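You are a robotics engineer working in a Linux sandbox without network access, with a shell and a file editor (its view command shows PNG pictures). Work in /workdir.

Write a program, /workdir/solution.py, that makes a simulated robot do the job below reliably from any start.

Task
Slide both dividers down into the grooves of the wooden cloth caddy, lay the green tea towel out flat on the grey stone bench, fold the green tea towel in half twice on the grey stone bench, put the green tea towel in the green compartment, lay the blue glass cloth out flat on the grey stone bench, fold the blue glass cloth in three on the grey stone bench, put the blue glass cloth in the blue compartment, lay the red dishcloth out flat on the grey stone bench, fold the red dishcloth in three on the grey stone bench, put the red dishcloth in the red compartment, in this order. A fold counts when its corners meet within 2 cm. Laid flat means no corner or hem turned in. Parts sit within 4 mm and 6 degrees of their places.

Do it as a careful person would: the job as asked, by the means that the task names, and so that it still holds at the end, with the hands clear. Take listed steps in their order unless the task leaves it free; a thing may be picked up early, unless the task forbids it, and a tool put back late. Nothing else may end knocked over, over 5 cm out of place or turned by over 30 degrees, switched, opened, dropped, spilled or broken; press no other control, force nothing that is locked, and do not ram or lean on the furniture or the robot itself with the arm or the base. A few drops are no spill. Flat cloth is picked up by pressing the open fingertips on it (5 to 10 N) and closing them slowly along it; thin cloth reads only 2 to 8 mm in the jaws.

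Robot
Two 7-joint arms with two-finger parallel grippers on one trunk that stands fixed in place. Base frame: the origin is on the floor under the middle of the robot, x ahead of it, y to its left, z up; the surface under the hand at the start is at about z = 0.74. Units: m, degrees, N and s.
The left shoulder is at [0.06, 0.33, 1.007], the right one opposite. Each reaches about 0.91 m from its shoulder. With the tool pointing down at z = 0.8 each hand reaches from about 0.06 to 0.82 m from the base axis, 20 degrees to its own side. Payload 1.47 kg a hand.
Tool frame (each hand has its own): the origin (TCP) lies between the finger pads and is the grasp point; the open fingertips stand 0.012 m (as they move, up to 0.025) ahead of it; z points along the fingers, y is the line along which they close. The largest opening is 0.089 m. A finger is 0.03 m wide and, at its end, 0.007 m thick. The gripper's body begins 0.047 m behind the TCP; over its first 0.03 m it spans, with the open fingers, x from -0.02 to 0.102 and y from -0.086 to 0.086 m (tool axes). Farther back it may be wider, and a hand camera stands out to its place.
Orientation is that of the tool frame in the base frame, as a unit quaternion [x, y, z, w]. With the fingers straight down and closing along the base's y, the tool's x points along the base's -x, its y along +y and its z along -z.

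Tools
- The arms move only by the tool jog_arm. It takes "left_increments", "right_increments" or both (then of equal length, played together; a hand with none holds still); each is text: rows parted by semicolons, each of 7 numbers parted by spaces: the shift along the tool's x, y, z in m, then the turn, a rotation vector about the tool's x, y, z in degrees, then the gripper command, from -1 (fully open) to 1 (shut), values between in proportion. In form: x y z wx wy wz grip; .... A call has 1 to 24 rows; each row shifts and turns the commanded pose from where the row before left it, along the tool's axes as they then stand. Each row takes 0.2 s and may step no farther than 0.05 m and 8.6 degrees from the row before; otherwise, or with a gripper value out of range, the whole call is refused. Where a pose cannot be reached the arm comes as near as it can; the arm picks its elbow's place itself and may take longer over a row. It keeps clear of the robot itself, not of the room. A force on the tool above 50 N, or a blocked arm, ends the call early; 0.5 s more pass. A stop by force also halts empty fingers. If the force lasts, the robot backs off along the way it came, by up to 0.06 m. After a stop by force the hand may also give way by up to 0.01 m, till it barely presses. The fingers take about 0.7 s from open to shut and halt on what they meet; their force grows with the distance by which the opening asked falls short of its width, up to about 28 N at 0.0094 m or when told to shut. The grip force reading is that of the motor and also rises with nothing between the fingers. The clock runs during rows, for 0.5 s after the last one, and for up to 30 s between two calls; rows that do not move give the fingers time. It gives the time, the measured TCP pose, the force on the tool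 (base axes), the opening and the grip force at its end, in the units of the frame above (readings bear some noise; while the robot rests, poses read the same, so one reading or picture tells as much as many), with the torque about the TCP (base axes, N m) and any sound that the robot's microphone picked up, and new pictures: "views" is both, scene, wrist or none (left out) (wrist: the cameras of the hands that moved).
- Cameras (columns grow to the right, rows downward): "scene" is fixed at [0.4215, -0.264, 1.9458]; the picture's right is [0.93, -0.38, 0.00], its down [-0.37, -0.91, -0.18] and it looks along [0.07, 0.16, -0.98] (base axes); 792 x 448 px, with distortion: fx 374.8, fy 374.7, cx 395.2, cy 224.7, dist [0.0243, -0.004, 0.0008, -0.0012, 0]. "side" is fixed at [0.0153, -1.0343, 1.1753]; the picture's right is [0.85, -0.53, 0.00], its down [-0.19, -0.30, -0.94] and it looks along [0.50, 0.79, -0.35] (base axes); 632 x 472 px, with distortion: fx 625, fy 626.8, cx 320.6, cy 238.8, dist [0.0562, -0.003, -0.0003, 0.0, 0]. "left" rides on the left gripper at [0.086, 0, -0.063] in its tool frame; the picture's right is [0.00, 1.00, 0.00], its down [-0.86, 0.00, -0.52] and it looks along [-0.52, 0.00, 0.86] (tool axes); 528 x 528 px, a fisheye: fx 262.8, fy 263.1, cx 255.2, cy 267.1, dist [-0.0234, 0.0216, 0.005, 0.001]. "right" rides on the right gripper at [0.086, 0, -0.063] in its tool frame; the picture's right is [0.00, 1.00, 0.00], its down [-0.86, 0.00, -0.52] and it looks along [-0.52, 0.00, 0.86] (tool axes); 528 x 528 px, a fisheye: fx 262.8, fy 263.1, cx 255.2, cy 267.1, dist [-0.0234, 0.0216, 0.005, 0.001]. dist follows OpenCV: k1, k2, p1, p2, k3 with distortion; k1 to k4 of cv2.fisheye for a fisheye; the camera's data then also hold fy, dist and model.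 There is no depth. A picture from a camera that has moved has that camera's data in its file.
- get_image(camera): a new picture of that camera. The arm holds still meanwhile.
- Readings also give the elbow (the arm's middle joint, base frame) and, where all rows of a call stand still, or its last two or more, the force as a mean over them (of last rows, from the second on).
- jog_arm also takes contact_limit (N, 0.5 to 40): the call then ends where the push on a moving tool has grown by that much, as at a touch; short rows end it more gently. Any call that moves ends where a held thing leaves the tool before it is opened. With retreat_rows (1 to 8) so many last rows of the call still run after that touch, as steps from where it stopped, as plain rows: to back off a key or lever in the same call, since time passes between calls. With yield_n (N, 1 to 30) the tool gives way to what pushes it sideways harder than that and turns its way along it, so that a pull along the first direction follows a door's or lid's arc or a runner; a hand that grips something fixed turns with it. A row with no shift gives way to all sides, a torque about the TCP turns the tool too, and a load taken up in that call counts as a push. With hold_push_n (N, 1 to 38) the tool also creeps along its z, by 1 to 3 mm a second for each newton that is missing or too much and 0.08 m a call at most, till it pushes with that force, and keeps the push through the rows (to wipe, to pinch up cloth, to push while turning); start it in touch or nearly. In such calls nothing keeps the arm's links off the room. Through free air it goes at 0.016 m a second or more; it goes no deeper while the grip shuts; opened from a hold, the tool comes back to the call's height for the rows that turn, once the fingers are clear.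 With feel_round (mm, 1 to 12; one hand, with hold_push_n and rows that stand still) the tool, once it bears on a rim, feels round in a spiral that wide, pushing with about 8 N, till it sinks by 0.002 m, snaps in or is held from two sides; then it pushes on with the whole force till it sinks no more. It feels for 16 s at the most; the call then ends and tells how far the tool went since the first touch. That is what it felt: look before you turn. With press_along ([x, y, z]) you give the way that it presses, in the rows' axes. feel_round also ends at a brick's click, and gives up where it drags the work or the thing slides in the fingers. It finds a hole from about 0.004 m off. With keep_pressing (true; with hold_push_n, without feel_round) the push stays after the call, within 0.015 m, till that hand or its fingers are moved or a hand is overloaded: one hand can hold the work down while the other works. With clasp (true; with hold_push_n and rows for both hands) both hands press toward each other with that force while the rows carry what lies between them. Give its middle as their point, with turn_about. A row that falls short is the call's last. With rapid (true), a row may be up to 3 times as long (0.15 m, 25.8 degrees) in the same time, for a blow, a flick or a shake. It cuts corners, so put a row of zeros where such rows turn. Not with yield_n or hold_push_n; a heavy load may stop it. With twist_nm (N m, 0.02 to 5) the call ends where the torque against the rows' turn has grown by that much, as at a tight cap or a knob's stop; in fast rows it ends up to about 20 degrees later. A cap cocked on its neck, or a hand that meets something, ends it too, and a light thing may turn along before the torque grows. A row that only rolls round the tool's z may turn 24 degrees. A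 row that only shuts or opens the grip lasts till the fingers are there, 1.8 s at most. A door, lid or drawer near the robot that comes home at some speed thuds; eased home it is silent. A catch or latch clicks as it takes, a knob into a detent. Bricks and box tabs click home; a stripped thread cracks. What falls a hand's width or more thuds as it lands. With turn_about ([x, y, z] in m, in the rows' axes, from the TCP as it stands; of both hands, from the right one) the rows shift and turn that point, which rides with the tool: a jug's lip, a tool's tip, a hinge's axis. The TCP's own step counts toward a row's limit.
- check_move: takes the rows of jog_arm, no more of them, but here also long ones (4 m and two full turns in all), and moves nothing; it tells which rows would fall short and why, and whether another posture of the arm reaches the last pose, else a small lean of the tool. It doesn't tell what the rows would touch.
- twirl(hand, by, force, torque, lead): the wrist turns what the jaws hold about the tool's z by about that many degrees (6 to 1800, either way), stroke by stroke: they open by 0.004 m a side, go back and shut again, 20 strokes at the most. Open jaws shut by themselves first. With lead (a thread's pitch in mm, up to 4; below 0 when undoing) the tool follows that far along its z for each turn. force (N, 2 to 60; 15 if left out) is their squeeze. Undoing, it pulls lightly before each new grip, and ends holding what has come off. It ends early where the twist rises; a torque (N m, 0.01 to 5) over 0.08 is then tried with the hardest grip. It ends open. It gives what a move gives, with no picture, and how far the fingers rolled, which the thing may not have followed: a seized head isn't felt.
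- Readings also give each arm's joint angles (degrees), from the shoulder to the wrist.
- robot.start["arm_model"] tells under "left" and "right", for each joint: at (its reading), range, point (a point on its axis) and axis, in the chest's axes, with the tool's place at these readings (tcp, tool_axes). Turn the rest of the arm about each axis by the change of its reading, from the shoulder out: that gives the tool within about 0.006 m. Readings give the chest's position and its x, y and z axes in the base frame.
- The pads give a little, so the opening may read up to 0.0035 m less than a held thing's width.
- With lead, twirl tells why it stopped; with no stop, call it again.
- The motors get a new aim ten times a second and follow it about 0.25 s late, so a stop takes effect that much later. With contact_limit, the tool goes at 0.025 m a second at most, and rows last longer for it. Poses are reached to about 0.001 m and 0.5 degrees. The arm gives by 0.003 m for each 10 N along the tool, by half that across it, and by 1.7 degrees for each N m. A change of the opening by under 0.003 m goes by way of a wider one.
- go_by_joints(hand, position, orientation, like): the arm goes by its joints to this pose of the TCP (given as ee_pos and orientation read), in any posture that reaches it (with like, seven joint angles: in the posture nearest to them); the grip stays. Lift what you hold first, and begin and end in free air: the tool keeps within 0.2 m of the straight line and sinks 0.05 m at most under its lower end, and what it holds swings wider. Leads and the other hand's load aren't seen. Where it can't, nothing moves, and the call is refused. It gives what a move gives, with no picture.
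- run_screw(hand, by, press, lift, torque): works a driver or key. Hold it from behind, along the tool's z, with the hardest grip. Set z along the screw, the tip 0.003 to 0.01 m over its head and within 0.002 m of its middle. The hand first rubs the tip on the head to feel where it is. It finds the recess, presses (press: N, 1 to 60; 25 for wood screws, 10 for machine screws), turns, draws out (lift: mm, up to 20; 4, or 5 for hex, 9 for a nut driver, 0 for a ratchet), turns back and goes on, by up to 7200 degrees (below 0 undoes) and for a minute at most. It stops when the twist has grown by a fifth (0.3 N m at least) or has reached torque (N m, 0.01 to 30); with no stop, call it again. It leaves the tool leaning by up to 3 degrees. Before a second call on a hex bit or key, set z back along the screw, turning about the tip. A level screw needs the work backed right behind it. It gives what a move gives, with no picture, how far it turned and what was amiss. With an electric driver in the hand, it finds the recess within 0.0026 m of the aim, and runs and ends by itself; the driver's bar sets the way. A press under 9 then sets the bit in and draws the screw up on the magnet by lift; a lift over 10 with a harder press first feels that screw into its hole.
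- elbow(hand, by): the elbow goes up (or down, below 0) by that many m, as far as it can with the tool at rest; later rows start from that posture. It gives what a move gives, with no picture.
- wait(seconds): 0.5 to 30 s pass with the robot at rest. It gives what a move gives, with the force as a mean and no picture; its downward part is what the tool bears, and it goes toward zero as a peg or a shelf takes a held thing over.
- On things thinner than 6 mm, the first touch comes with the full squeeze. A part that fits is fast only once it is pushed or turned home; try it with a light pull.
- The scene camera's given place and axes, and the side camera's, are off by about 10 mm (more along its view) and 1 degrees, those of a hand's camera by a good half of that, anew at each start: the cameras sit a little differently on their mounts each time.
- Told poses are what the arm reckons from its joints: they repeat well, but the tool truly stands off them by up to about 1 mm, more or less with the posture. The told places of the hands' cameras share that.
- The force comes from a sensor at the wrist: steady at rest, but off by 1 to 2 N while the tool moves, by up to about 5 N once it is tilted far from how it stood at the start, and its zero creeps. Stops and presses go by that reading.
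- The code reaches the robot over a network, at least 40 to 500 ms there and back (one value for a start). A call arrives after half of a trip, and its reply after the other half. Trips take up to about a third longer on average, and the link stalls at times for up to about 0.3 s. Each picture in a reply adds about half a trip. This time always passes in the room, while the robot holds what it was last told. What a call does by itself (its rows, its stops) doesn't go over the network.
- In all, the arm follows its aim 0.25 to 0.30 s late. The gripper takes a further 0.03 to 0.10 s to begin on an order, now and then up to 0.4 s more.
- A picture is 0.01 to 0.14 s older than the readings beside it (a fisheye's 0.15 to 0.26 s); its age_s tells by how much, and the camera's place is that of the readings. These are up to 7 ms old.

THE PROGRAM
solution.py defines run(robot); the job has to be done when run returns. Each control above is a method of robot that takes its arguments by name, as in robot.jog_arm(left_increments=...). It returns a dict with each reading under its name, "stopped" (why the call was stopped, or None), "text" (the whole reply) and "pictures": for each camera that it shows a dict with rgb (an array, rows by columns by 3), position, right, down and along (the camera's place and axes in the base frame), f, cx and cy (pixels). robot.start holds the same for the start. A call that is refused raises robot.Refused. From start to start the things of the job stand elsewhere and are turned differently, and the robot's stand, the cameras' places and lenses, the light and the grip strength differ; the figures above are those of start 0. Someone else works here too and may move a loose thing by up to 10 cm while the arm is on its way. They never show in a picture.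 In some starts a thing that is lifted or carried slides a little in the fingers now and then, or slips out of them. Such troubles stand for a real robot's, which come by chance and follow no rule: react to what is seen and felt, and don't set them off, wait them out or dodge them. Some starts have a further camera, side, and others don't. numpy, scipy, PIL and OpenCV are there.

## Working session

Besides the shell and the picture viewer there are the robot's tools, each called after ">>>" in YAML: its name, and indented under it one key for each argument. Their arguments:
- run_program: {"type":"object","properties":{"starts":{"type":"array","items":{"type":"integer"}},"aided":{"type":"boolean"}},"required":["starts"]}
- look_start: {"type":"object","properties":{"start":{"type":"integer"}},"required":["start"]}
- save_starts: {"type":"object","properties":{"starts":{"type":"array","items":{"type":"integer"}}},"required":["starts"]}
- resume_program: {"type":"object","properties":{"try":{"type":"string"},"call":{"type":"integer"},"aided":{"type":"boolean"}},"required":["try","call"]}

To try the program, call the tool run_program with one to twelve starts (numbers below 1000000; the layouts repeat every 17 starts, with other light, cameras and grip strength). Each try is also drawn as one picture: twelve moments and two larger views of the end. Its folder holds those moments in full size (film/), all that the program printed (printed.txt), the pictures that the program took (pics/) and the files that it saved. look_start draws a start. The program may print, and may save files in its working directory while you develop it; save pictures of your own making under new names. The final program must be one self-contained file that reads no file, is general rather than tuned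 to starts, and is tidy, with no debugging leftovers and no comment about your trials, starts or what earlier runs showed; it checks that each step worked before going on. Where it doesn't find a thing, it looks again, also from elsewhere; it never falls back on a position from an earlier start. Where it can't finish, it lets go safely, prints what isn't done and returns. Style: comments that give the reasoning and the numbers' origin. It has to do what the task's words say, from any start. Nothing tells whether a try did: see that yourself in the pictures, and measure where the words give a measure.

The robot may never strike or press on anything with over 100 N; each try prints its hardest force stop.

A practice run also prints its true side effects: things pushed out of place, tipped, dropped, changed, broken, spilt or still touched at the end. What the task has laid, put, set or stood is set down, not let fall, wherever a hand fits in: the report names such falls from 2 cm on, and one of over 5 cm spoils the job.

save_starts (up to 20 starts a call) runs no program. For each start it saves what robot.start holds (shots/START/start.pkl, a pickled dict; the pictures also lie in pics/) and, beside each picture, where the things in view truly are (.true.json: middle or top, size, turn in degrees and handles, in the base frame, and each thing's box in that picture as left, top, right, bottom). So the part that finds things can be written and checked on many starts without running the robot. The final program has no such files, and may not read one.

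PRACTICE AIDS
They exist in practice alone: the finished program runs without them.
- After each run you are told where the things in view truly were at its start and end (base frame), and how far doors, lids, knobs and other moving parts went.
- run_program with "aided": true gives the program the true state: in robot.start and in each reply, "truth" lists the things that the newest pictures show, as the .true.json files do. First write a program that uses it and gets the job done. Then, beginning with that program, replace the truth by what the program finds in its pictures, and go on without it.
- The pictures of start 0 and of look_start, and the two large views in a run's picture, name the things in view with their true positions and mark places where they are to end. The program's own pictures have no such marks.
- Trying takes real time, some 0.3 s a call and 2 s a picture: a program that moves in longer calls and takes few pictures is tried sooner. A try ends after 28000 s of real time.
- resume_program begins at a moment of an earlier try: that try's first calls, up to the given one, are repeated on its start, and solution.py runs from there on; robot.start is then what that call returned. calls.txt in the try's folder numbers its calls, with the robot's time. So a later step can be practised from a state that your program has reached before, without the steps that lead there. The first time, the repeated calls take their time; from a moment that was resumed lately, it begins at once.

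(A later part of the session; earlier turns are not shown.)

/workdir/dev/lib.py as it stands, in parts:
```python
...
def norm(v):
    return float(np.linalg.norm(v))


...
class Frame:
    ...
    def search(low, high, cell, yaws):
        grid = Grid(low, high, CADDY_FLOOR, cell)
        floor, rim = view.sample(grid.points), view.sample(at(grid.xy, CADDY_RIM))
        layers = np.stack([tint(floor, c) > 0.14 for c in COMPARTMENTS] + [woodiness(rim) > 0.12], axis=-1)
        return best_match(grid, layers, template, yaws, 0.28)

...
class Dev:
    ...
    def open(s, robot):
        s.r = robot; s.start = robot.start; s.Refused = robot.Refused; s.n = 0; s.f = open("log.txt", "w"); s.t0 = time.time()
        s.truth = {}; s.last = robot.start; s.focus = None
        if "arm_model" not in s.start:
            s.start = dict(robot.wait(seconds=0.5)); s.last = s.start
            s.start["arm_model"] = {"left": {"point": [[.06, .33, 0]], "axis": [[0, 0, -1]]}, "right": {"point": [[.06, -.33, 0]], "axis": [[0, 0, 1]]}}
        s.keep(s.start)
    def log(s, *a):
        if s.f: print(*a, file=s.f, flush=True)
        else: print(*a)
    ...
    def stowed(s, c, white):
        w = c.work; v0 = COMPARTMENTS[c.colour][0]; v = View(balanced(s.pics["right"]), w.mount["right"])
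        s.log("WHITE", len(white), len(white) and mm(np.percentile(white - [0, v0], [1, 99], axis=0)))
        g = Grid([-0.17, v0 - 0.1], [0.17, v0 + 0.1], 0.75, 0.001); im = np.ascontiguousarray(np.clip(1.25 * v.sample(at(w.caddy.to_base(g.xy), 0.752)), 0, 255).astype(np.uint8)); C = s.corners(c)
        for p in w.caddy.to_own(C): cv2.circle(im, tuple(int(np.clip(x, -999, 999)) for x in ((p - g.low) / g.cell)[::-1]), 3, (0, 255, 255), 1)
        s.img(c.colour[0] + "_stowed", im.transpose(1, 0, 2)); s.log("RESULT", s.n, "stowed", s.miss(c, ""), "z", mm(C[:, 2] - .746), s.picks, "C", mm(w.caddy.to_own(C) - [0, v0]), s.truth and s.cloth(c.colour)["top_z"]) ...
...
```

```bash
cd /workdir/dev; grep -n -B22 -A6 "measured one" ../runs/043_start129/log.txt | cut -c1-240 | head -70; echo; sed -n 1055,1075p ../runs/043_start130/log.txt | cut -c1-220; grep -h "^TROUBLE" ../runs/0{36,37,38,39,40,41,42,43}_start*/log.txt | cut -c1-120 | sort | uniq -c | sort -rn
```

```text
735-      l [0.4993, 0.1514, 0.7693] F [0.2, 0.8, 0.2] T [-0.13, 0.04, 0.0] gap 0.0403 0.1 elb [0.21 0.29 1.26] [ 11  21  11 127  -7  33   6]
736-      r [0.5524, -0.0282, 0.7704] F [0.2, -0.3, 0.4] T [0.04, 0.05, 0.0] gap 0.0407 0.1 elb [ 0.24 -0.22  1.22] [ 29  35   2 102  -2  43 -18]
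737-#305 jog_arm {'left_increments': 4, 'right_increments': 4, 'hold_push_n': 8} real 5/1233 sim 630.6
738-      l [0.5009, 0.1505, 0.7655] F [-1.2, 1.3, 8.3] T [-0.19, -0.02, -0.01] gap 0.0403 0.4 elb [0.21 0.29 1.26] [ 11  21  11 127  -7  32   6]
739-      r [0.554, -0.0278, 0.7657] F [-0.7, -0.9, 9.0] T [0.07, 0.08, 0.02] gap 0.0403 0.6 elb [ 0.25 -0.22  1.21] [ 29  36   2 102  -2  42 -18]
740-#306 jog_arm {'left_increments': 11, 'right_increments': 11, 'hold_push_n': 8} real 24/1256 sim 638.2
741-      l [0.506, 0.1379, 0.7661] F [-0.7, 2.4, 8.2] T [-0.12, -0.01, -0.01] gap 0.0029 7.1 elb [0.21 0.29 1.26] [ 13  23  11 125  -7  33   8]
742-      r [0.5508, -0.0144, 0.7666] F [0.6, -0.8, 8.1] T [-0.01, 0.03, 0.01] gap 0.0029 8.9 elb [ 0.25 -0.22  1.21] [ 30  37   2 101  -2  43 -16]
743-#307 jog_arm {'left_increments': 2, 'right_increments': 2, 'hold_push_n': 3} real 4/1260 sim 639.4
744-      l [0.5053, 0.1377, 0.7661] F [0.6, 0.7, 3.5] T [-0.18, -0.02, 0.0] gap 0.0025 28.2 elb [0.21 0.29 1.26] [ 13  22  11 125  -7  33   8]
745-      r [0.5497, -0.0141, 0.7668] F [1.0, -0.3, 4.2] T [0.03, 0.01, 0.01] gap 0.0022 28.3 elb [ 0.25 -0.22  1.21] [ 30  36   3 101  -2  42 -16]
746-PINCH 8 l 40 p0 2.9/7 =2.5 r 40 p0 2.9/9 =2.2
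747-#308 jog_arm {'left_increments': 12, 'right_increments': 12} real 14/1274 sim 642.7
748-      l [0.687, 0.1348, 1.0008] F [0.1, 1.2, -0.5] T [-0.19, 0.02, -0.01] gap 0.0025 28.0 elb [0.24 0.29 1.24] [11 29 10 76 -9 65 -5]
749-      r [0.6876, -0.02, 0.9986] F [0.4, 0.0, 0.3] T [-0.01, 0.09, 0.02] gap 0.0014 27.8 elb [ 0.26 -0.22  1.2 ] [29 40 -3 58 -2 71  1]
750-#309 jog_arm {'left_increments': 2, 'right_increments': 2, 'contact_limit': 3} real 9/1283 sim 645.1 STOP stopped in row 2 (right hand): the force on the tool changed by as much as was asked; the commanded pose now lies on the row's lin
751-      l [0.6875, 0.1633, 1.0011] F [0.0, -1.3, -0.1] T [-0.24, 0.0, -0.07] gap 0.0025 27.6 elb [0.24 0.3  1.25] [ 8 27 10 79 -8 64 -8]
752-      r [0.6872, -0.0485, 1.0012] F [0.2, 2.3, 0.5] T [0.08, 0.07, 0.06] gap 0.0014 28.0 elb [ 0.25 -0.23  1.21] [27 36 -3 65 -2 68 -1]
753-SPAN 0.211
754-#310 jog_arm {'left_increments': 2, 'right_increments': 2} real 4/1288 sim 647.0
755-      l [0.6882, 0.1597, 1.0032] F [0.1, 0.6, 0.0] T [-0.19, 0.03, -0.04] gap 0.0025 28.3 elb [0.24 0.29 1.25] [ 9 27 10 78 -9 64 -6]
756-      r [0.6888, -0.0447, 1.002] F [0.1, 0.5, 0.4] T [0.01, 0.04, 0.01] gap 0.0014 28.2 elb [ 0.26 -0.23  1.2 ] [28 38 -3 60 -3 71 -1]
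757:#311 jog_arm {'left_increments': 16, 'right_increments': 16} real 13/1301 sim 651.4 STOP stopped in row 16 (right hand): the held thing left the tool; the commanded pose is now the measured one
758-      l [0.3391, 0.1609, 0.7677] F [-0.1, 0.9, 0.2] T [-0.14, -0.03, -0.01] gap 0.0025 28.1 elb [0.1 0.3 1.3] [ 14  -1  17 159   0  22   8]
759-      r [0.3395, -0.0445, 0.769] F [0.3, -0.5, 0.5] T [0.06, 0.04, 0.01] gap 0.0 22.9 elb [ 0.13 -0.26  1.29] [ 40  10   5 144  -2  26  24]
760:TROUBLE stopped in row 16 (right hand): the held thing left the tool; the commanded pose is now the measured one
761-#312 jog_arm {'right_increments': 1} real 2/1303 sim 652.6
762-      r [0.3395, -0.0446, 0.769] F [0.2, -0.5, 0.5] T [0.07, 0.03, 0.0] gap 0.04 0.0 elb [ 0.13 -0.26  1.29] [ 40  10   5 144  -2  26  24]
763-#313 jog_arm {'left_increments': 13, 'hold_push_n': 4} real 19/1322 sim 662.0
764-      l [0.3394, 0.1604, 0.763] F [-0.3, 1.4, 2.9] T [-0.21, 0.01, -0.02] gap 0.0562 0.1 elb [0.1 0.3 1.3] [ 14   0  17 159   0  21   8]
765-#314 jog_arm {'left_increments': 3} real 2/1325 sim 664.0
766-      l [0.3396, 0.1605, 0.8325] F [-0.3, 1.1, -0.5] T [-0.17, -0.05, -0.01] gap 0.0562 0.0 elb [0.03 0.32 1.3 ] [ 16 -15  16 157   7  37   3]

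TROUBLE stopped in row 1 (left hand): the arm was blocked (arm near the other arm); the commanded pose is now the measured one
#429 jog_arm {'left_increments': 14, 'right_increments': 14} real 5/1698 sim 969.6
      l [0.6689, 0.0121, 1.0493] F [-0.3, -0.3, 0.4] T [0.04, 0.01, 0.04] gap 0.0889 0.0 elb [0.25 0.22 1.21] [ 34  37 -12  56   8  76 114]
      r [0.4192, -0.3749, 0.9781] F [-0.6, -0.6, 0.2] T [0.1, -0.07, 0.0] gap 0.0395 0.0 elb [ 0.01 -0.3   1.3 ] [-22 -22  13 136   5  65  -2]
#430 get_image {'camera': 'left'} real 1/1699 sim 969.6
STATE 430 blue t1699 fill 0.91 true 0.89 short [3, -5, 36, -9] blunt [6, 1, 6, 9] 
#431 jog_arm {'left_increments': 15, 'right_increments': 15} real 6/1706 sim 975.6
      l [0.6098, 0.0469, 0.7708] F [0.2, -0.4, 0.0] T [0.07, 0.06, 0.0] gap 0.0247 0.0 elb [0.27 0.23 1.19] [24 42  3 90 -3 48 26]
      r [0.6917, -0.0593, 0.7729] F [0.2, 1.3, 0.8] T [-0.19, 0.06, -0.07] gap 0.0122 0.1 elb [ 0.3  -0.29  1.18] [  5  45  19 100  -4   9 -22]
#432 jog_arm {'left_increments': 8, 'right_increments': 8, 'hold_push_n': 5} real 4/1710 sim 977.9
      l [0.6108, 0.0465, 0.7661] F [-0.5, -0.6, 4.1] T [0.07, 0.0, 0.01] gap 0.0247 0.4 elb [0.28 0.23 1.19] [24 43  3 90 -3 47 26]
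      r [0.6949, -0.0576, 0.7716] F [-1.0, 0.7, 5.6] T [-0.25, 0.05, -0.09] gap 0.0122 0.0 elb [ 0.3  -0.29  1.17] [  5  46  19  99  -4   9 -22]
#433 jog_arm {'right_increments': 1} real 2/1711 sim 978.8
      r [0.6945, -0.0577, 0.7717] F [0.8, 1.3, 3.4] T [-0.24, 0.07, -0.07] gap 0.0122 0.3 elb [ 0.3  -0.29  1.18] [  5  46  19 100  -4   8 -22]
#434 jog_arm {'right_increments': 3, 'contact_limit': 8} real 12/1723 sim 984.4
      r [0.8146, -0.0635, 0.7706] F [-0.1, 1.6, 1.9] T [-0.19, 0.11, -0.07] gap 0.0122 0.0 elb [ 0.35 -0.28  1.07] [  7  69  19  55  -5  31 -28]
SWEEP r 36 {} pitch 21 F 3.4 anchor [ 0.5 -0.5  4.8] False
#435 jog_arm {'left_increments': 3, 'right_increments': 3} real 2/1726 sim 986.0
      l [0.6099, 0.0462, 0.8328] F [0.1, -0.2, 0.4] T [0.04, 0.04, 0.0] gap 0.0247 0.1 elb [0.26 0.24 1.21] [24 37  4 88 -3 55 26]
      r [0.8145, -0.0642, 0.8404] F [0.0, 1.5, 0.5] T [-0.22, 0.03, -0.11] gap 0.0122 0.1 elb [ 0.34 -0.28  1.11] [  6  61  20  59  -4  34 -27]
#436 jog_arm {'left_increments': 12, 'right_increments': 12} real 2/1728 sim 989.6
     94 TROUBLE it has slipped out of the fingers
     63 TROUBLE there is no room for that move
     11 TROUBLE the fold came out crooked
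     10 TROUBLE the hands cannot slide it there
     10 TROUBLE a divider would not go into its grooves
      6 TROUBLE the cloths do not come apart
      5 TROUBLE the fingers did not catch the cloth
      5 TROUBLE the divider does not enter its grooves
      2 TROUBLE the end of the cloth is not at the edge
      2 TROUBLE it does not lie folded in its compartment
      1 TROUBLE the layers do not lie smoothly between the fingers
      1 TROUBLE stopped in row 9 (right hand): the held thing left the tool; the commanded pose is now the measured one
      1 TROUBLE stopped in row 7 (left hand): the force on the tool passed its limit at 50 N (the readings are from after the st
      1 TROUBLE stopped in row 6 (left hand): the arm was blocked (forearm on something outside); the commanded pose is now the 
      1 TROUBLE stopped in row 17 (left hand): the arm was blocked; the commanded pose is now the measured one
      1 TROUBLE stopped in row 16 (right hand): the held thing left the tool; the commanded pose is now the measured one
      1 TROUBLE stopped in row 11 (right hand): the held thing left the tool; the commanded pose is now the measured one
      1 TROUBLE stopped in row 10 (left hand): the held thing left the tool; the commanded pose is now the measured one
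      1 TROUBLE stopped in row 1 (left hand): the arm was blocked (arm near the other arm); the commanded pose is now the measur
      1 TROUBLE row 6 steps farther than a row can; nothing moved
      1 TROUBLE row 15 steps farther than a row can; nothing moved
      1 TROUBLE it would not lie flat
```

```bash
cd /workdir/dev; cat one.py pv.py; grep -n -E "^(UNHOOK|ONE|STATE|TROUBLE|PINCH)" ../runs/043_start115/log.txt | head -30; ls ../runs/043_start115 | head -60 | tr '\n' ' '
```

```text
import sys,glob,cv2,numpy as np,re
d=glob.glob(f'../runs/{sys.argv[1]}*')[0]; a,b=(int(x) for x in sys.argv[2:4]) if len(sys.argv)>2 else (0,9999); n=0
for l in open(d+'/log.txt'):
    if l[0]=='#': n=int(l[1:].split()[0])
    if a<=n<=b and l.startswith(('RESULT','FEEL','TRACK','SCOOP','TROUBLE','Trace','PINCH','NO ')) and 'slid' not in l: print(n,l.strip().replace(', ',',')[:190])
ims=[]
for f in sorted(glob.glob(d+'/d*.jpg')):
    k=f.split('/')[-1]
    if not a<=int(k[1:5])<=b or '_end' in k or 'far' in k: continue
    im=cv2.imread(f); s=300/max(im.shape[:2]); im=cv2.resize(im,None,fx=s,fy=s); c=np.zeros((300,300,3),np.uint8); c[:im.shape[0],:im.shape[1]]=im; cv2.putText(c,k[1:-4],(2,14),0,.5,(0,255,255),1); ims.append(c)
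while len(ims)%4: ims.append(ims[0]*0)
cv2.imwrite('/tmp/m.png',np.vstack([np.hstack(ims[i:i+4]) for i in range(0,len(ims),4)]))
import sys,glob,pickle,cv2,numpy as np
d=glob.glob(f'../runs/{sys.argv[1]}*')[0]; a,b=int(sys.argv[2]),int(sys.argv[3]); cams=sys.argv[4:] or ['left','right']; ims=[]
for f in sorted(glob.glob(d+'/p*.pkl')):
    k=f.split('/')[-1][1:-4]
    if a<=int(k[:4])<=b and k[5:] in cams:
        im=cv2.resize(cv2.imdecode(pickle.load(open(f,'rb'))['pic']['rgb'],1)[40:-40,40:-40],(270,270)); cv2.putText(im,k,(2,14),0,.5,(0,255,255),1); ims.append(im)
ims=ims[:15]
while len(ims)%5: ims.append(ims[0]*0)
cv2.imwrite('/tmp/m.png',np.vstack([np.hstack(ims[i:i+5]) for i in range(0,len(ims),5)]))
170:ONE right [0.4537 0.3252] 0.77
181:PINCH 8 r 40 p30 3.1/14 =3.7
213:ONE left [0.7401 0.3543] 0.76
226:PINCH 8 l 40 p0 5.4/13 =2.7
246:ONE right [0.5722 0.2854] 0.95
257:PINCH 8 r 40 p40 13.6/14 =11.9
293:ONE right [ 0.3879 -0.9895] 0.92
304:PINCH 8 r 40 p10 4.8/5 =3.1
349:UNHOOK [0.4572 0.2497] [array([0.4296, 0.2036]), array([0.5775, 0.2495])]
354:ONE right [0.4051 0.3085] 0.78
363:PINCH 8 r 40 p20 0.0/16 =0.0
374:PINCH 8 r 48 p20 2.7/6 =1.7
407:ONE right [ 0.5757 -0.6205] 0.95
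418:PINCH 8 r 40 p0 2.7/10 =2.4
458:UNHOOK [0.6182 0.0861] [array([0.5853, 0.1472]), array([0.6545, 0.0265])]
463:ONE right [0.6272 0.069 ] 0.51
472:PINCH 8 r 40 p1 3.1/19 =3.1
508:ONE right [ 0.4375 -1.0104] 0.81
519:PINCH 8 r 40 p31 7.1/9 =6.5
566:UNHOOK [0.4764 0.254 ] [array([0.4895, 0.3225]), array([0.5033, 0.1896])]
571:ONE right [0.3979 0.3118] 0.95
582:PINCH 8 r 40 p10 6.8/7 =4.1
618:ONE right [ 0.4641 -0.963 ] 0.92
629:PINCH 8 r 40 p21 4.1/4 =3.1
671:UNHOOK [0.5766 0.1341] [array([0.5415, 0.1945]), array([0.6148, 0.076 ])]
676:ONE right [0.5906 0.1207] 0.98
687:PINCH 8 r 40 p0 7.1/10 =4.1
723:ONE right [ 0.4782 -0.9816] 0.04
732:PINCH 8 r 40 p31 4.4/21 =4.4
776:UNHOOK [0.5089 0.203 ] [array([0.5707, 0.2756]), array([0.462 , 0.1845])]
calls.txt d1227_b.jpg film film.png log.txt p0000_left.pkl p0000_right.pkl p0000_scene.pkl p0000_side.pkl p0003_left.pkl p0005_left.pkl p0007_right.pkl p0009_right.pkl p0011_right.pkl p0013_right.pkl p0016_left.pkl p0018_left.pkl p0021_right.pkl p0023_right.pkl p0026_right.pkl p0028_right.pkl p0030_right.pkl p0036_right.pkl p0046_right.pkl p0048_right.pkl p0050_right.pkl p0056_right.pkl p0067_right.pkl p0069_left.pkl p0071_left.pkl p0073_left.pkl p0088_left.pkl p0091_left.pkl p0093_left.pkl p0108_left.pkl p0123_left.pkl p0125_left.pkl p0128_right.pkl p0131_right.pkl p0146_left.pkl p0148_left.pkl p0150_left.pkl p0157_left.pkl p0177_left.pkl p0179_left.pkl p0182_right.pkl p0196_left.pkl p0198_left.pkl p0200_left.pkl p0206_left.pkl p0220_left.pkl p0222_left.pkl p0225_right.pkl p0228_right.pkl p0243_left.pkl p0246_left.pkl p0248_left.pkl p0255_left.pkl p0270_left.pkl p0272_left.pkl 
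```

```bash
cd /workdir/dev; python3 pv.py 043_start115 140 420 left; grep -n -A3 -B12 "^UNHOOK" ../runs/043_start115/log.txt | cut -c1-200 | sed -n 1,34p
```

```text
337-#152 jog_arm {'left_increments': 1, 'right_increments': 1} real 2/477 sim 313.6
338-      l [0.5774, 0.2479, 0.771] F [0.1, 0.5, 0.5] T [-0.08, 0.0, -0.01] gap 0.015 0.1 elb [0.24 0.32 1.24] [ -2  27  11 116  -8  37  32]
339-      r [0.4314, 0.2046, 0.7734] F [0.3, -0.5, 0.5] T [0.06, 0.05, 0.03] gap 0.0139 0.1 elb [ 0.24 -0.17  1.18] [ 37  44  25  95 -51  37  76]
340-#153 jog_arm {'left_increments': 4, 'right_increments': 4, 'hold_push_n': 14} real 4/480 sim 315.1
341-      l [0.5802, 0.2475, 0.7671] F [-2.3, 0.6, 14.4] T [-0.19, 0.1, -0.02] gap 0.0153 0.9 elb [0.24 0.32 1.24] [ -2  28  11 116  -8  36  32]
342-      r [0.4352, 0.2082, 0.7703] F [-1.9, -2.3, 12.5] T [0.01, 0.15, 0.04] gap 0.0139 0.1 elb [ 0.24 -0.17  1.18] [ 37  45  24  94 -51  37  75]
343-#154 jog_arm {'left_increments': 10, 'right_increments': 10, 'hold_push_n': 14} real 7/488 sim 317.7
344-      l [0.6132, 0.2572, 0.7669] F [-3.0, -0.2, 14.2] T [-0.14, 0.05, -0.01] gap 0.0153 0.0 elb [0.26 0.33 1.23] [ -2  33  10 108  -8  40  30]
345-      r [0.4106, 0.2012, 0.77] F [4.0, 0.1, 19.1] T [-0.04, -0.03, 0.05] gap 0.0139 0.3 elb [ 0.23 -0.17  1.19] [ 39  42  23 100 -53  35  80]
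346-#155 jog_arm {'left_increments': 3, 'right_increments': 3} real 5/492 sim 319.5
347-      l [0.6115, 0.2586, 0.8285] F [0.3, 0.7, 0.2] T [-0.1, 0.02, -0.01] gap 0.015 0.0 elb [0.24 0.33 1.25] [ -3  26  11 107  -6  48  29]
348-      r [0.4057, 0.1971, 0.825] F [0.3, -0.4, 0.5] T [0.05, 0.05, 0.03] gap 0.015 0.1 elb [ 0.21 -0.19  1.22] [ 36  35  27 101 -46  40  74]
349:UNHOOK [0.4572 0.2497] [array([0.4296, 0.2036]), array([0.5775, 0.2495])]
350-#156 jog_arm {'left_increments': 11, 'right_increments': 11} real 4/496 sim 322.3
351-      l [0.5154, 0.2103, 1.0493] F [0.2, 0.8, 0.1] T [-0.11, 0.01, 0.01] gap 0.0884 0.1 elb [0.1  0.32 1.3 ] [  6  -2   9 105   0  77 104]
352-      r [0.42, -0.2503, 0.9791] F [-0.2, 0.6, -0.5] T [-0.1, -0.04, 0.02] gap 0.0405 0.1 elb [ 0.01 -0.32  1.3 ] [ -2 -20  13 135   5  65  18]
--
446-#201 jog_arm {'left_increments': 13, 'right_increments': 13} real 9/783 sim 436.5
447-      l [0.5846, 0.1468, 0.771] F [-0.5, 0.5, 1.1] T [-0.07, -0.1, 0.0] gap 0.0156 0.1 elb [0.25 0.27 1.23] [ 15  32   4 108  -4  40 142]
448-      r [0.657, 0.0267, 0.7735] F [0.2, 0.0, 0.2] T [-0.04, 0.01, 0.01] gap 0.0143 0.1 elb [ 0.31 -0.2   1.11] [ 26  60  10  58  -9  62 117]
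449-#202 jog_arm {'left_increments': 4, 'right_increments': 4, 'hold_push_n': 14} real 6/789 sim 437.9
450-      l [0.5875, 0.1458, 0.7673] F [-2.8, 2.1, 13.6] T [-0.11, -0.05, -0.01] gap 0.0156 0.7 elb [0.25 0.27 1.23] [ 15  33   4 107  -4  40 142]
451-      r [0.6594, 0.0278, 0.7666] F [-2.1, -1.0, 13.0] T [-0.18, 0.14, 0.0] gap 0.015 0.0 elb [ 0.31 -0.2   1.1 ] [ 26  61   9  58  -9  61 117]
452-#203 jog_arm {'left_increments': 10, 'right_increments': 10, 'hold_push_n': 14} real 11/800 sim 440.5
453-      l [0.5741, 0.1678, 0.7669] F [3.6, -8.7, 13.8] T [-0.22, -0.27, -0.02] gap 0.0156 0.0 elb [0.24 0.28 1.24] [ 13  29   4 114  -3  36 139]
454-      r [0.6717, 0.0092, 0.7668] F [-5.5, 10.9, 14.7] T [-0.02, 0.29, -0.12] gap 0.015 0.6 elb [ 0.32 -0.21  1.1 ] [ 24  61  10  57  -8  61 114]
455-#204 jog_arm {'left_increments': 3, 'right_increments': 3} real 6/807 sim 442.8
456-      l [0.5689, 0.176, 0.8249] F [-0.5, 0.4, 0.7] T [-0.07, -0.09, -0.01] gap 0.0153 0.0 elb [0.21 0.29 1.26] [ 13  22   4 113  -2  45 138]
457-      r [0.674, -0.0025, 0.8236] F [0.1, 0.2, 0.2] T [-0.04, 0.0, 0.01] gap 0.0143 0.0 elb [ 0.3  -0.22  1.13] [ 23  54   9  60  -8  65 114]
458:UNHOOK [0.6182 0.0861] [array([0.5853, 0.1472]), array([0.6545, 0.0265])]
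459-#205 jog_arm {'left_increments': 12, 'right_increments': 12} real 4/811 sim 446.7
460-      l [0.6704, -0.0065, 1.0502] F [-1.2, 0.8, 0.6] T [-0.11, -0.18, 0.0] gap 0.0887 0.1 elb [0.26 0.24 1.21] [ 23  37  10  56  -7  74 122]
461-      r [0.4227, -0.3959, 0.9813] F [-0.1, 0.3, -0.1] T [-0.05, -0.02, 0.01] gap 0.0401 0.1 elb [ 0.01 -0.32  1.3 ] [ -9 -20  -1 134   0  66   0]
--
```

View /tmp/m.png

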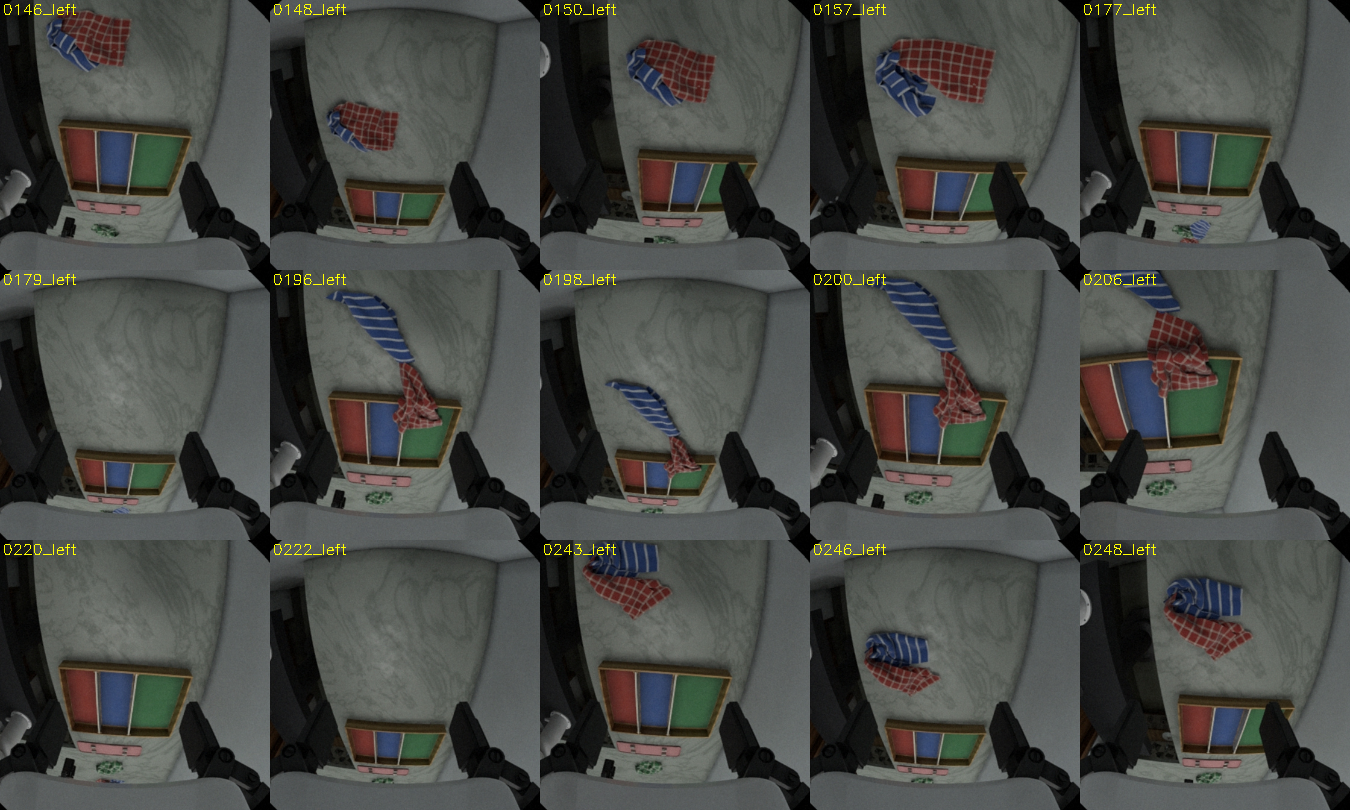

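```bash
cd /workdir/dev; cat > f1.py <<'E'
import sys,glob,re,numpy as np
for d in sorted(sum((glob.glob(f'../runs/{r}_start*') for r in sys.argv[1:]),[])):
    try: L=open(d+'/log.txt').read().split('\n')
    except: continue
    before=''
    for l in L:
        if not l.startswith('RESULT'): continue
        m=re.match(r"RESULT (\d+) (\S+) (\[.*?\]) z (\[.*?\]) (.*) C (\[\[.*\]\])",l)
        if not m or len(eval(m[3]))!=6: continue
        C=np.array(eval(m[6])); z=np.array(eval(m[4]))
        if m[2]=='before': before=f"z{z.tolist()} "+re.search(r"len (\[.*?\])",m[5])[1]
        ex=re.search(r"excess (\[.*?\])",m[5]); ln=re.search(r"len (\[.*?\])",m[5]); ins=re.search(r"inset': ([\d.]+)",l)
        if m[2].startswith('fold384'):
            o=np.argsort(C[:,1]); out=[]
            for a,b in (o[:2],o[2:]):
                if z[a]<z[b]: a,b=b,a
                out.append((*(C[a]-C[b]).tolist(),int(z[a]),int(z[b])))
            print(d[8:],m[1],'F1 R',out[0],'L',out[1],'ex',ex[1],'len',ln[1],'|',before)
        if m[2].startswith('fold192') or m[2]=='stowed':
            o=np.argsort(z); R=C[o]-C.mean(0); D=np.linalg.norm(C[:,None]-C,axis=-1).max()
            print('     ',m[1],m[2][:6],'3d',max(eval(m[3])),'plan',round(D),np.round(R).astype(int).tolist(),z[o].tolist(),ex and ex[1],ln and ln[1])
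E
python3 f1.py 039 040 043 | sed 's/, /,/g'
```

```text
039_start105 316 F1 R (9,-2,2,0) L (-12,13,6,2) ex [14,4] len [135,388,132,387] | z[0,2,1,1] [267,377,271,385]
      354 fold19 3d 17 plan 14 [[4,-4],[6,5],[-6,4],[-5,-4]] [0,2,8,12] [2,5] [191,135,190,137]
      387 stowed 3d 39 plan 39 [[1,-8],[10,-19],[-7,16],[-3,12]] [0,1,4,5] None None
039_start106 200 F1 R (10,10,9,0) L (-7,4,1,0) ex [3,3] len [125,383,132,377] | z[1,5,0,3] [266,370,270,373]
      237 fold19 3d 17 plan 13 [[3,-5],[-3,5],[6,-2],[-7,1]] [0,4,6,12] [7,4] [189,136,199,135]
      272 stowed 3d 51 plan 51 [[-6,0],[6,3],[21,13],[-20,-17]] [0,0,0,1] None None
039_start107 196 F1 R (9,2,2,0) L (6,-2,2,1) ex [8,1] len [130,387,131,382] | z[3,0,0,5] [268,379,270,382]
      234 fold19 3d 20 plan 12 [[4,1],[2,-5],[0,-1],[-6,5]] [0,0,5,16] [5,6] [194,138,193,138]
      266 stowed 3d 21 plan 20 [[-6,-10],[2,-8],[2,8],[1,10]] [0,2,5,7] None None
039_start108 224 F1 R (-65,32,8,2) L (32,-13,0,0) ex [-2,13] len [136,364,136,380] | z[2,0,0,0] [261,362,266,375]
      261 fold19 3d 169 plan 169 [[48,2],[27,-31],[-112,53],[38,-25]] [0,0,5,8] [36,25] [230,136,191,157]
039_start108 723 F1 R (9,30,4,0) L (0,18,6,2) ex [15,3] len [129,396,119,372] | z[5,8,5,13] [268,378,272,370]
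039_start108 824 F1 R (-10,13,1,0) L (-3,-2,0,0) ex [14,3] len [136,385,133,389] | z[0,0,1,0] [271,380,264,384]
      862 fold19 3d 20 plan 19 [[4,-4],[2,2],[-10,8],[3,-6]] [0,0,9,10] [1,3] [186,132,188,135]
      901 stowed 3d 18 plan 11 [[1,7],[-1,0],[2,-4],[-2,-2]] [0,1,14,14] None None
039_start109 393 F1 R (-20,-3,0,0) L (2,2,3,1) ex [13,0] len [123,382,133,392] | z[5,0,0,0] [269,380,268,384]
      430 fold19 3d 26 plan 25 [[0,-17],[-2,7],[4,8],[-2,2]] [0,0,6,7] [7,8] [192,136,196,142]
      464 stowed 3d 17 plan 13 [[-3,-1],[4,-3],[2,7],[-4,-4]] [0,1,12,16] None None
039_start110 208 F1 R (13,1,11,9) L (4,0,2,0) ex [4,5] len [132,380,136,383] | z[0,1,0,7] [270,372,267,372]
      245 fold19 3d 12 plan 12 [[3,-6],[-2,2],[1,6],[-3,-2]] [7,8,8,11] [1,3] [183,133,181,134]
      278 stowed 3d 42 plan 41 [[-4,-5],[-10,-5],[-10,-6],[24,16]] [0,0,6,10] None None
039_start111 527 F1 R (7,13,17,0) L (4,-10,1,1) ex [14,-5] len [128,381,121,393] | z[10,14,0,3] [267,376,271,387]
      564 fold19 3d 15 plan 14 [[5,-4],[-2,6],[-8,-2],[6,0]] [0,7,7,9] [9,6] [191,135,201,139]
      599 stowed 3d 35 plan 35 [[6,-9],[0,9],[-20,3],[14,-2]] [0,0,1,5] None None
039_start112 285 F1 R (7,10,9,4) L (-2,9,5,0) ex [9,0] len [125,383,132,384] | z[0,6,3,0] [268,375,272,375]
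      321 fold19 3d 30 plan 21 [[5,-1],[-10,-5],[-1,-3],[5,9]] [0,0,2,22] [1,6] [185,137,191,138]
      355 stowed 3d 164 plan 155 [[17,-50],[-7,41],[38,-60],[-47,70]] [0,0,0,51] None None
039_start112 636 F1 R (26,-20,1,0) L (5,-9,5,0) ex [4,4] len [130,383,127,370] | z[4,1,0,15] [269,374,268,375]
      672 fold19 3d 32 plan 32 [[-12,-17],[8,8],[2,6],[2,4]] [0,0,10,11] [4,6] [186,139,187,137]
      704 stowed 3d 35 plan 33 [[0,5],[0,3],[-10,9],[10,-16]] [0,1,12,25] None None
039_start114 202 F1 R (-8,-12,0,0) L (13,13,13,10) ex [3,-3] len [127,383,127,384] | z[0,0,0,2] [275,382,268,380]
      237 fold19 3d 21 plan 17 [[-4,11],[4,-4],[-8,-6],[8,0]] [13,20,24,26] [8,9] [199,128,194,140]
      272 stowed 3d 42 plan 43 [[-14,10],[-4,13],[20,-17],[-2,-7]] [0,0,0,1] None None
039_start115 219 F1 R (-22,7,13,0) L (5,-6,6,6) ex [6,-1] len [128,378,132,386] | z[5,14,3,0] [259,374,272,387]
      255 fold19 3d 34 plan 28 [[-5,-3],[-9,-8],[10,13],[4,-3]] [0,1,8,32] [6,8] [187,139,192,138]
039_start115 743 F1 R (-37,53,13,0) L (-27,8,3,0) ex [10,10] len [141,392,140,377] | z[7,14,0,0] [264,377,270,381]
      780 fold19 3d 67 plan 67 [[16,16],[-41,-18],[21,-12],[5,14]] [0,4,6,7] [10,15] [193,139,198,145]
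      814 stowed 3d 47 plan 47 [[17,24],[-9,-12],[10,-22],[-18,8]] [0,0,3,5] None None
039_start118 286 F1 R (-6,-2,0,0) L (9,2,5,0) ex [10,9] len [137,386,138,384] | z[4,3,1,0] [270,374,272,370]
      324 fold19 3d 16 plan 14 [[-2,-3],[8,4],[-6,4],[0,-6]] [0,3,3,12] [5,4] [189,134,189,136]
      360 stowed 3d 36 plan 35 [[-7,10],[-2,6],[-12,-6],[21,-10]] [0,1,5,8] None None
039_start119 322 F1 R (3,10,1,0) L (5,-1,7,0) ex [5,3] len [128,382,130,377] | z[11,0,5,5] [269,371,272,376]
      360 fold19 3d 32 plan 21 [[8,1],[8,-4],[-5,-3],[-10,7]] [0,7,8,26] [7,6] [196,136,196,138]
      394 stowed 3d 37 plan 35 [[-2,5],[-8,-18],[-5,4],[15,9]] [0,7,7,16] None None
040_start75 31 F1 R (9,1,1,0) L (7,-6,6,0) ex [7,8] len [134,383,134,380] | z[0,0,0,3] [271,374,271,377]
      68 fold19 3d 16 plan 14 [[0,-2],[0,8],[0,0],[0,-6]] [0,1,3,8] [3,6] [190,138,193,134]
      126 stowed 3d 100 plan 100 [[-18,13],[-12,23],[-17,20],[47,-57]] [0,5,5,6] None None
043_start121 410 F1 R (7,-1,2,0) L (2,-3,0,0) ex [7,4] len [137,382,134,384] | z[1,0,8,3] [269,385,265,373]
      449 fold19 3d 14 plan 11 [[4,3],[4,-1],[-8,1],[0,-4]] [0,1,8,9] [3,5] [175,138,187,131]
      505 stowed 3d 13 plan 7 [[2,2],[-2,-4],[-1,0],[2,2]] [0,1,9,12] None None
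043_start123 228 F1 R (-8,20,21,1) L (6,2,6,0) ex [10,-1] len [127,382,129,383] | z[1,16,5,13] [272,377,270,379]
      268 fold19 3d 28 plan 28 [[4,-4],[6,-9],[-12,11],[2,1]] [0,3,6,17] [5,7] [189,140,186,136]
      323 stowed 3d 34 plan 29 [[14,-1],[-7,-11],[6,7],[-14,6]] [0,5,7,17] None None
043_start124 456 F1 R (9,0,8,7) L (-33,-2,0,0) ex [9,-2] len [131,387,128,381] | z[0,0,2,0] [274,381,264,370]
      495 fold19 3d 24 plan 15 [[3,-6],[2,2],[5,4],[-9,-2]] [2,2,3,22] [0,5] [188,137,181,135]
043_start125 581 F1 R (8,1,9,0) L (4,-4,10,2) ex [9,5] len [133,381,136,385] | z[5,8,1,3] [261,380,272,374]
      621 fold19 3d 20 plan 14 [[6,4],[4,-1],[-4,-6],[-7,4]] [2,3,7,17] [3,3] [195,130,186,132]
      684 stowed 3d 169 plan 168 [[46,-10],[46,-1],[-119,21],[28,-11]] [0,5,21,26] None None
043_start128 201 F1 R (-22,15,5,0) L (-14,9,3,0) ex [15,3] len [127,392,134,387] | z[4,6,5,1] [270,375,266,386]
043_start128 577 F1 R (10,10,13,2) L (8,1,10,0) ex [12,-2] len [128,383,130,391] | z[9,13,9,6] [270,384,269,384]
      613 fold19 3d 21 plan 14 [[2,6],[5,-4],[-2,-6],[-5,6]] [0,4,5,20] [8,7] [199,135,191,136]
      671 stowed 3d 242 plan 241 [[-56,-18],[-54,-28],[-55,-26],[165,73]] [0,5,7,14] None None
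```

```bash
cd /workdir/dev; for a in "043_start125 620 690" "043_start128 612 680" "043_start123 266 330" "043_start121 448 510"; do python3 one.py $a | grep -E "TRACK|SCOOP" | head -8; echo; done; python3 - <<'E'
import glob,cv2,numpy as np
rows=[]
for s in (125,128,123,121):
    d=f'../runs/043_start{s}'; r=[]
    for pat in ('*slid.jpg','*scoop0.jpg','*scoop3.jpg','*stowed.jpg'):
        im=cv2.imread(sorted(glob.glob(d+'/d'+pat))[-1])
        if 'scoop' in pat: im=im[130:450,100:420]
        k=330/max(im.shape[:2]); im=cv2.resize(im,None,fx=k,fy=k); c=np.zeros((330,330,3),np.uint8); c[:im.shape[0],:im.shape[1]]=im[:330,:330]; r.append(c)
    rows.append(np.hstack(r))
cv2.imwrite('/tmp/m.png',np.vstack(rows))
E
```

```text
633 TRACK [419,-398,217] [0. 0.] 170 [[641,-48,6],[638,-37,16],[651,-37,3],[649,-43,3]]
659 SCOOP overhang -1 11
661 SCOOP overhang 14 8
663 TRACK [249,30,67] [32. -0.] 270 [[254,87,-2],[254,76,10],[251,77,-19],[248,82,-8]]
666 SCOOP first 3.8 28.0
667 SCOOP 3.8 28.0 [ 2.6 -0.4  0.8]
668 TRACK [275,31,11] [51.  0.] 270 [[258,88,27],[265,77,36],[253,68,-21],[255,66,-9]]
674 TRACK [414,31,253] [-0. -0.] 270 [[409,88,278],[430,76,274],[336,79,126],[384,62,253]]

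624 TRACK [419,-392,217] [0. 0.] 170 [[643,-25,18],[643,-38,6],[650,-35,5],[647,-25,1]]
646 SCOOP overhang 0 11
648 SCOOP overhang 12 10
650 TRACK [250,30,68] [32.  0.] 270 [[248,69,13],[252,81,-5],[246,79,-9],[255,70,-18]]
654 SCOOP first 4.7 4.4
656 SCOOP 3.9 28.4 [2.2 0.4 1.8]
657 TRACK [276,29,11] [51.  0.] 270 [[250,71,25],[249,73,7],[260,70,-8],[258,71,-23]]
661 TRACK [414,28,253] [-0.  0.] 270 [[412,71,282],[395,73,273],[390,69,255],[377,-48,83]]

280 TRACK [417,-359,213] [0. 0.] 170 [[600,8,13],[583,19,4],[602,-1,6],[599,4,1]]
301 SCOOP overhang 6 16
303 TRACK [198,82,67] [32. -0.] 270 [[199,119,3],[217,108,2],[201,128,-10],[215,120,-17]]
306 SCOOP first 13.9 27.2
307 SCOOP 13.9 27.2 [1.4 1.  0.8]
308 TRACK [224,81,10] [51.  0.] 270 [[206,117,38],[219,107,20],[201,125,22],[204,108,2]]
313 TRACK [363,82,254] [ 0. -0.] 270 [[370,116,285],[363,106,263],[356,123,278],[346,114,259]]
315 TRACK [663,-35,194] [2. 1.] 174 [[692,-49,223],[688,-39,201],[705,-36,217],[698,-23,199]]

461 TRACK [420,-399,217] [ 0. -0.] 170 [[601,-48,7],[593,-44,7],[603,-41,1],[604,-46,1]]
483 SCOOP overhang 12 10
485 TRACK [197,38,67] [32. -0.] 270 [[204,83,3],[213,78,5],[207,76,-10],[205,80,-6]]
488 SCOOP first 4.3 27.7
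489 SCOOP 4.3 27.7 [ 0.  -1.1 -0.7]
490 TRACK [225,38,11] [51.  0.] 270 [[210,80,30],[214,76,26],[202,71,13],[202,76,17]]
494 TRACK [364,39,254] [ 0. -0.] 270 [[364,81,276],[367,76,270],[350,70,273],[353,76,276]]
496 TRACK [359,-107,193] [-0.  0.] 179 [[402,-112,214],[395,-112,210],[390,-93,213],[396,-97,216]]
```

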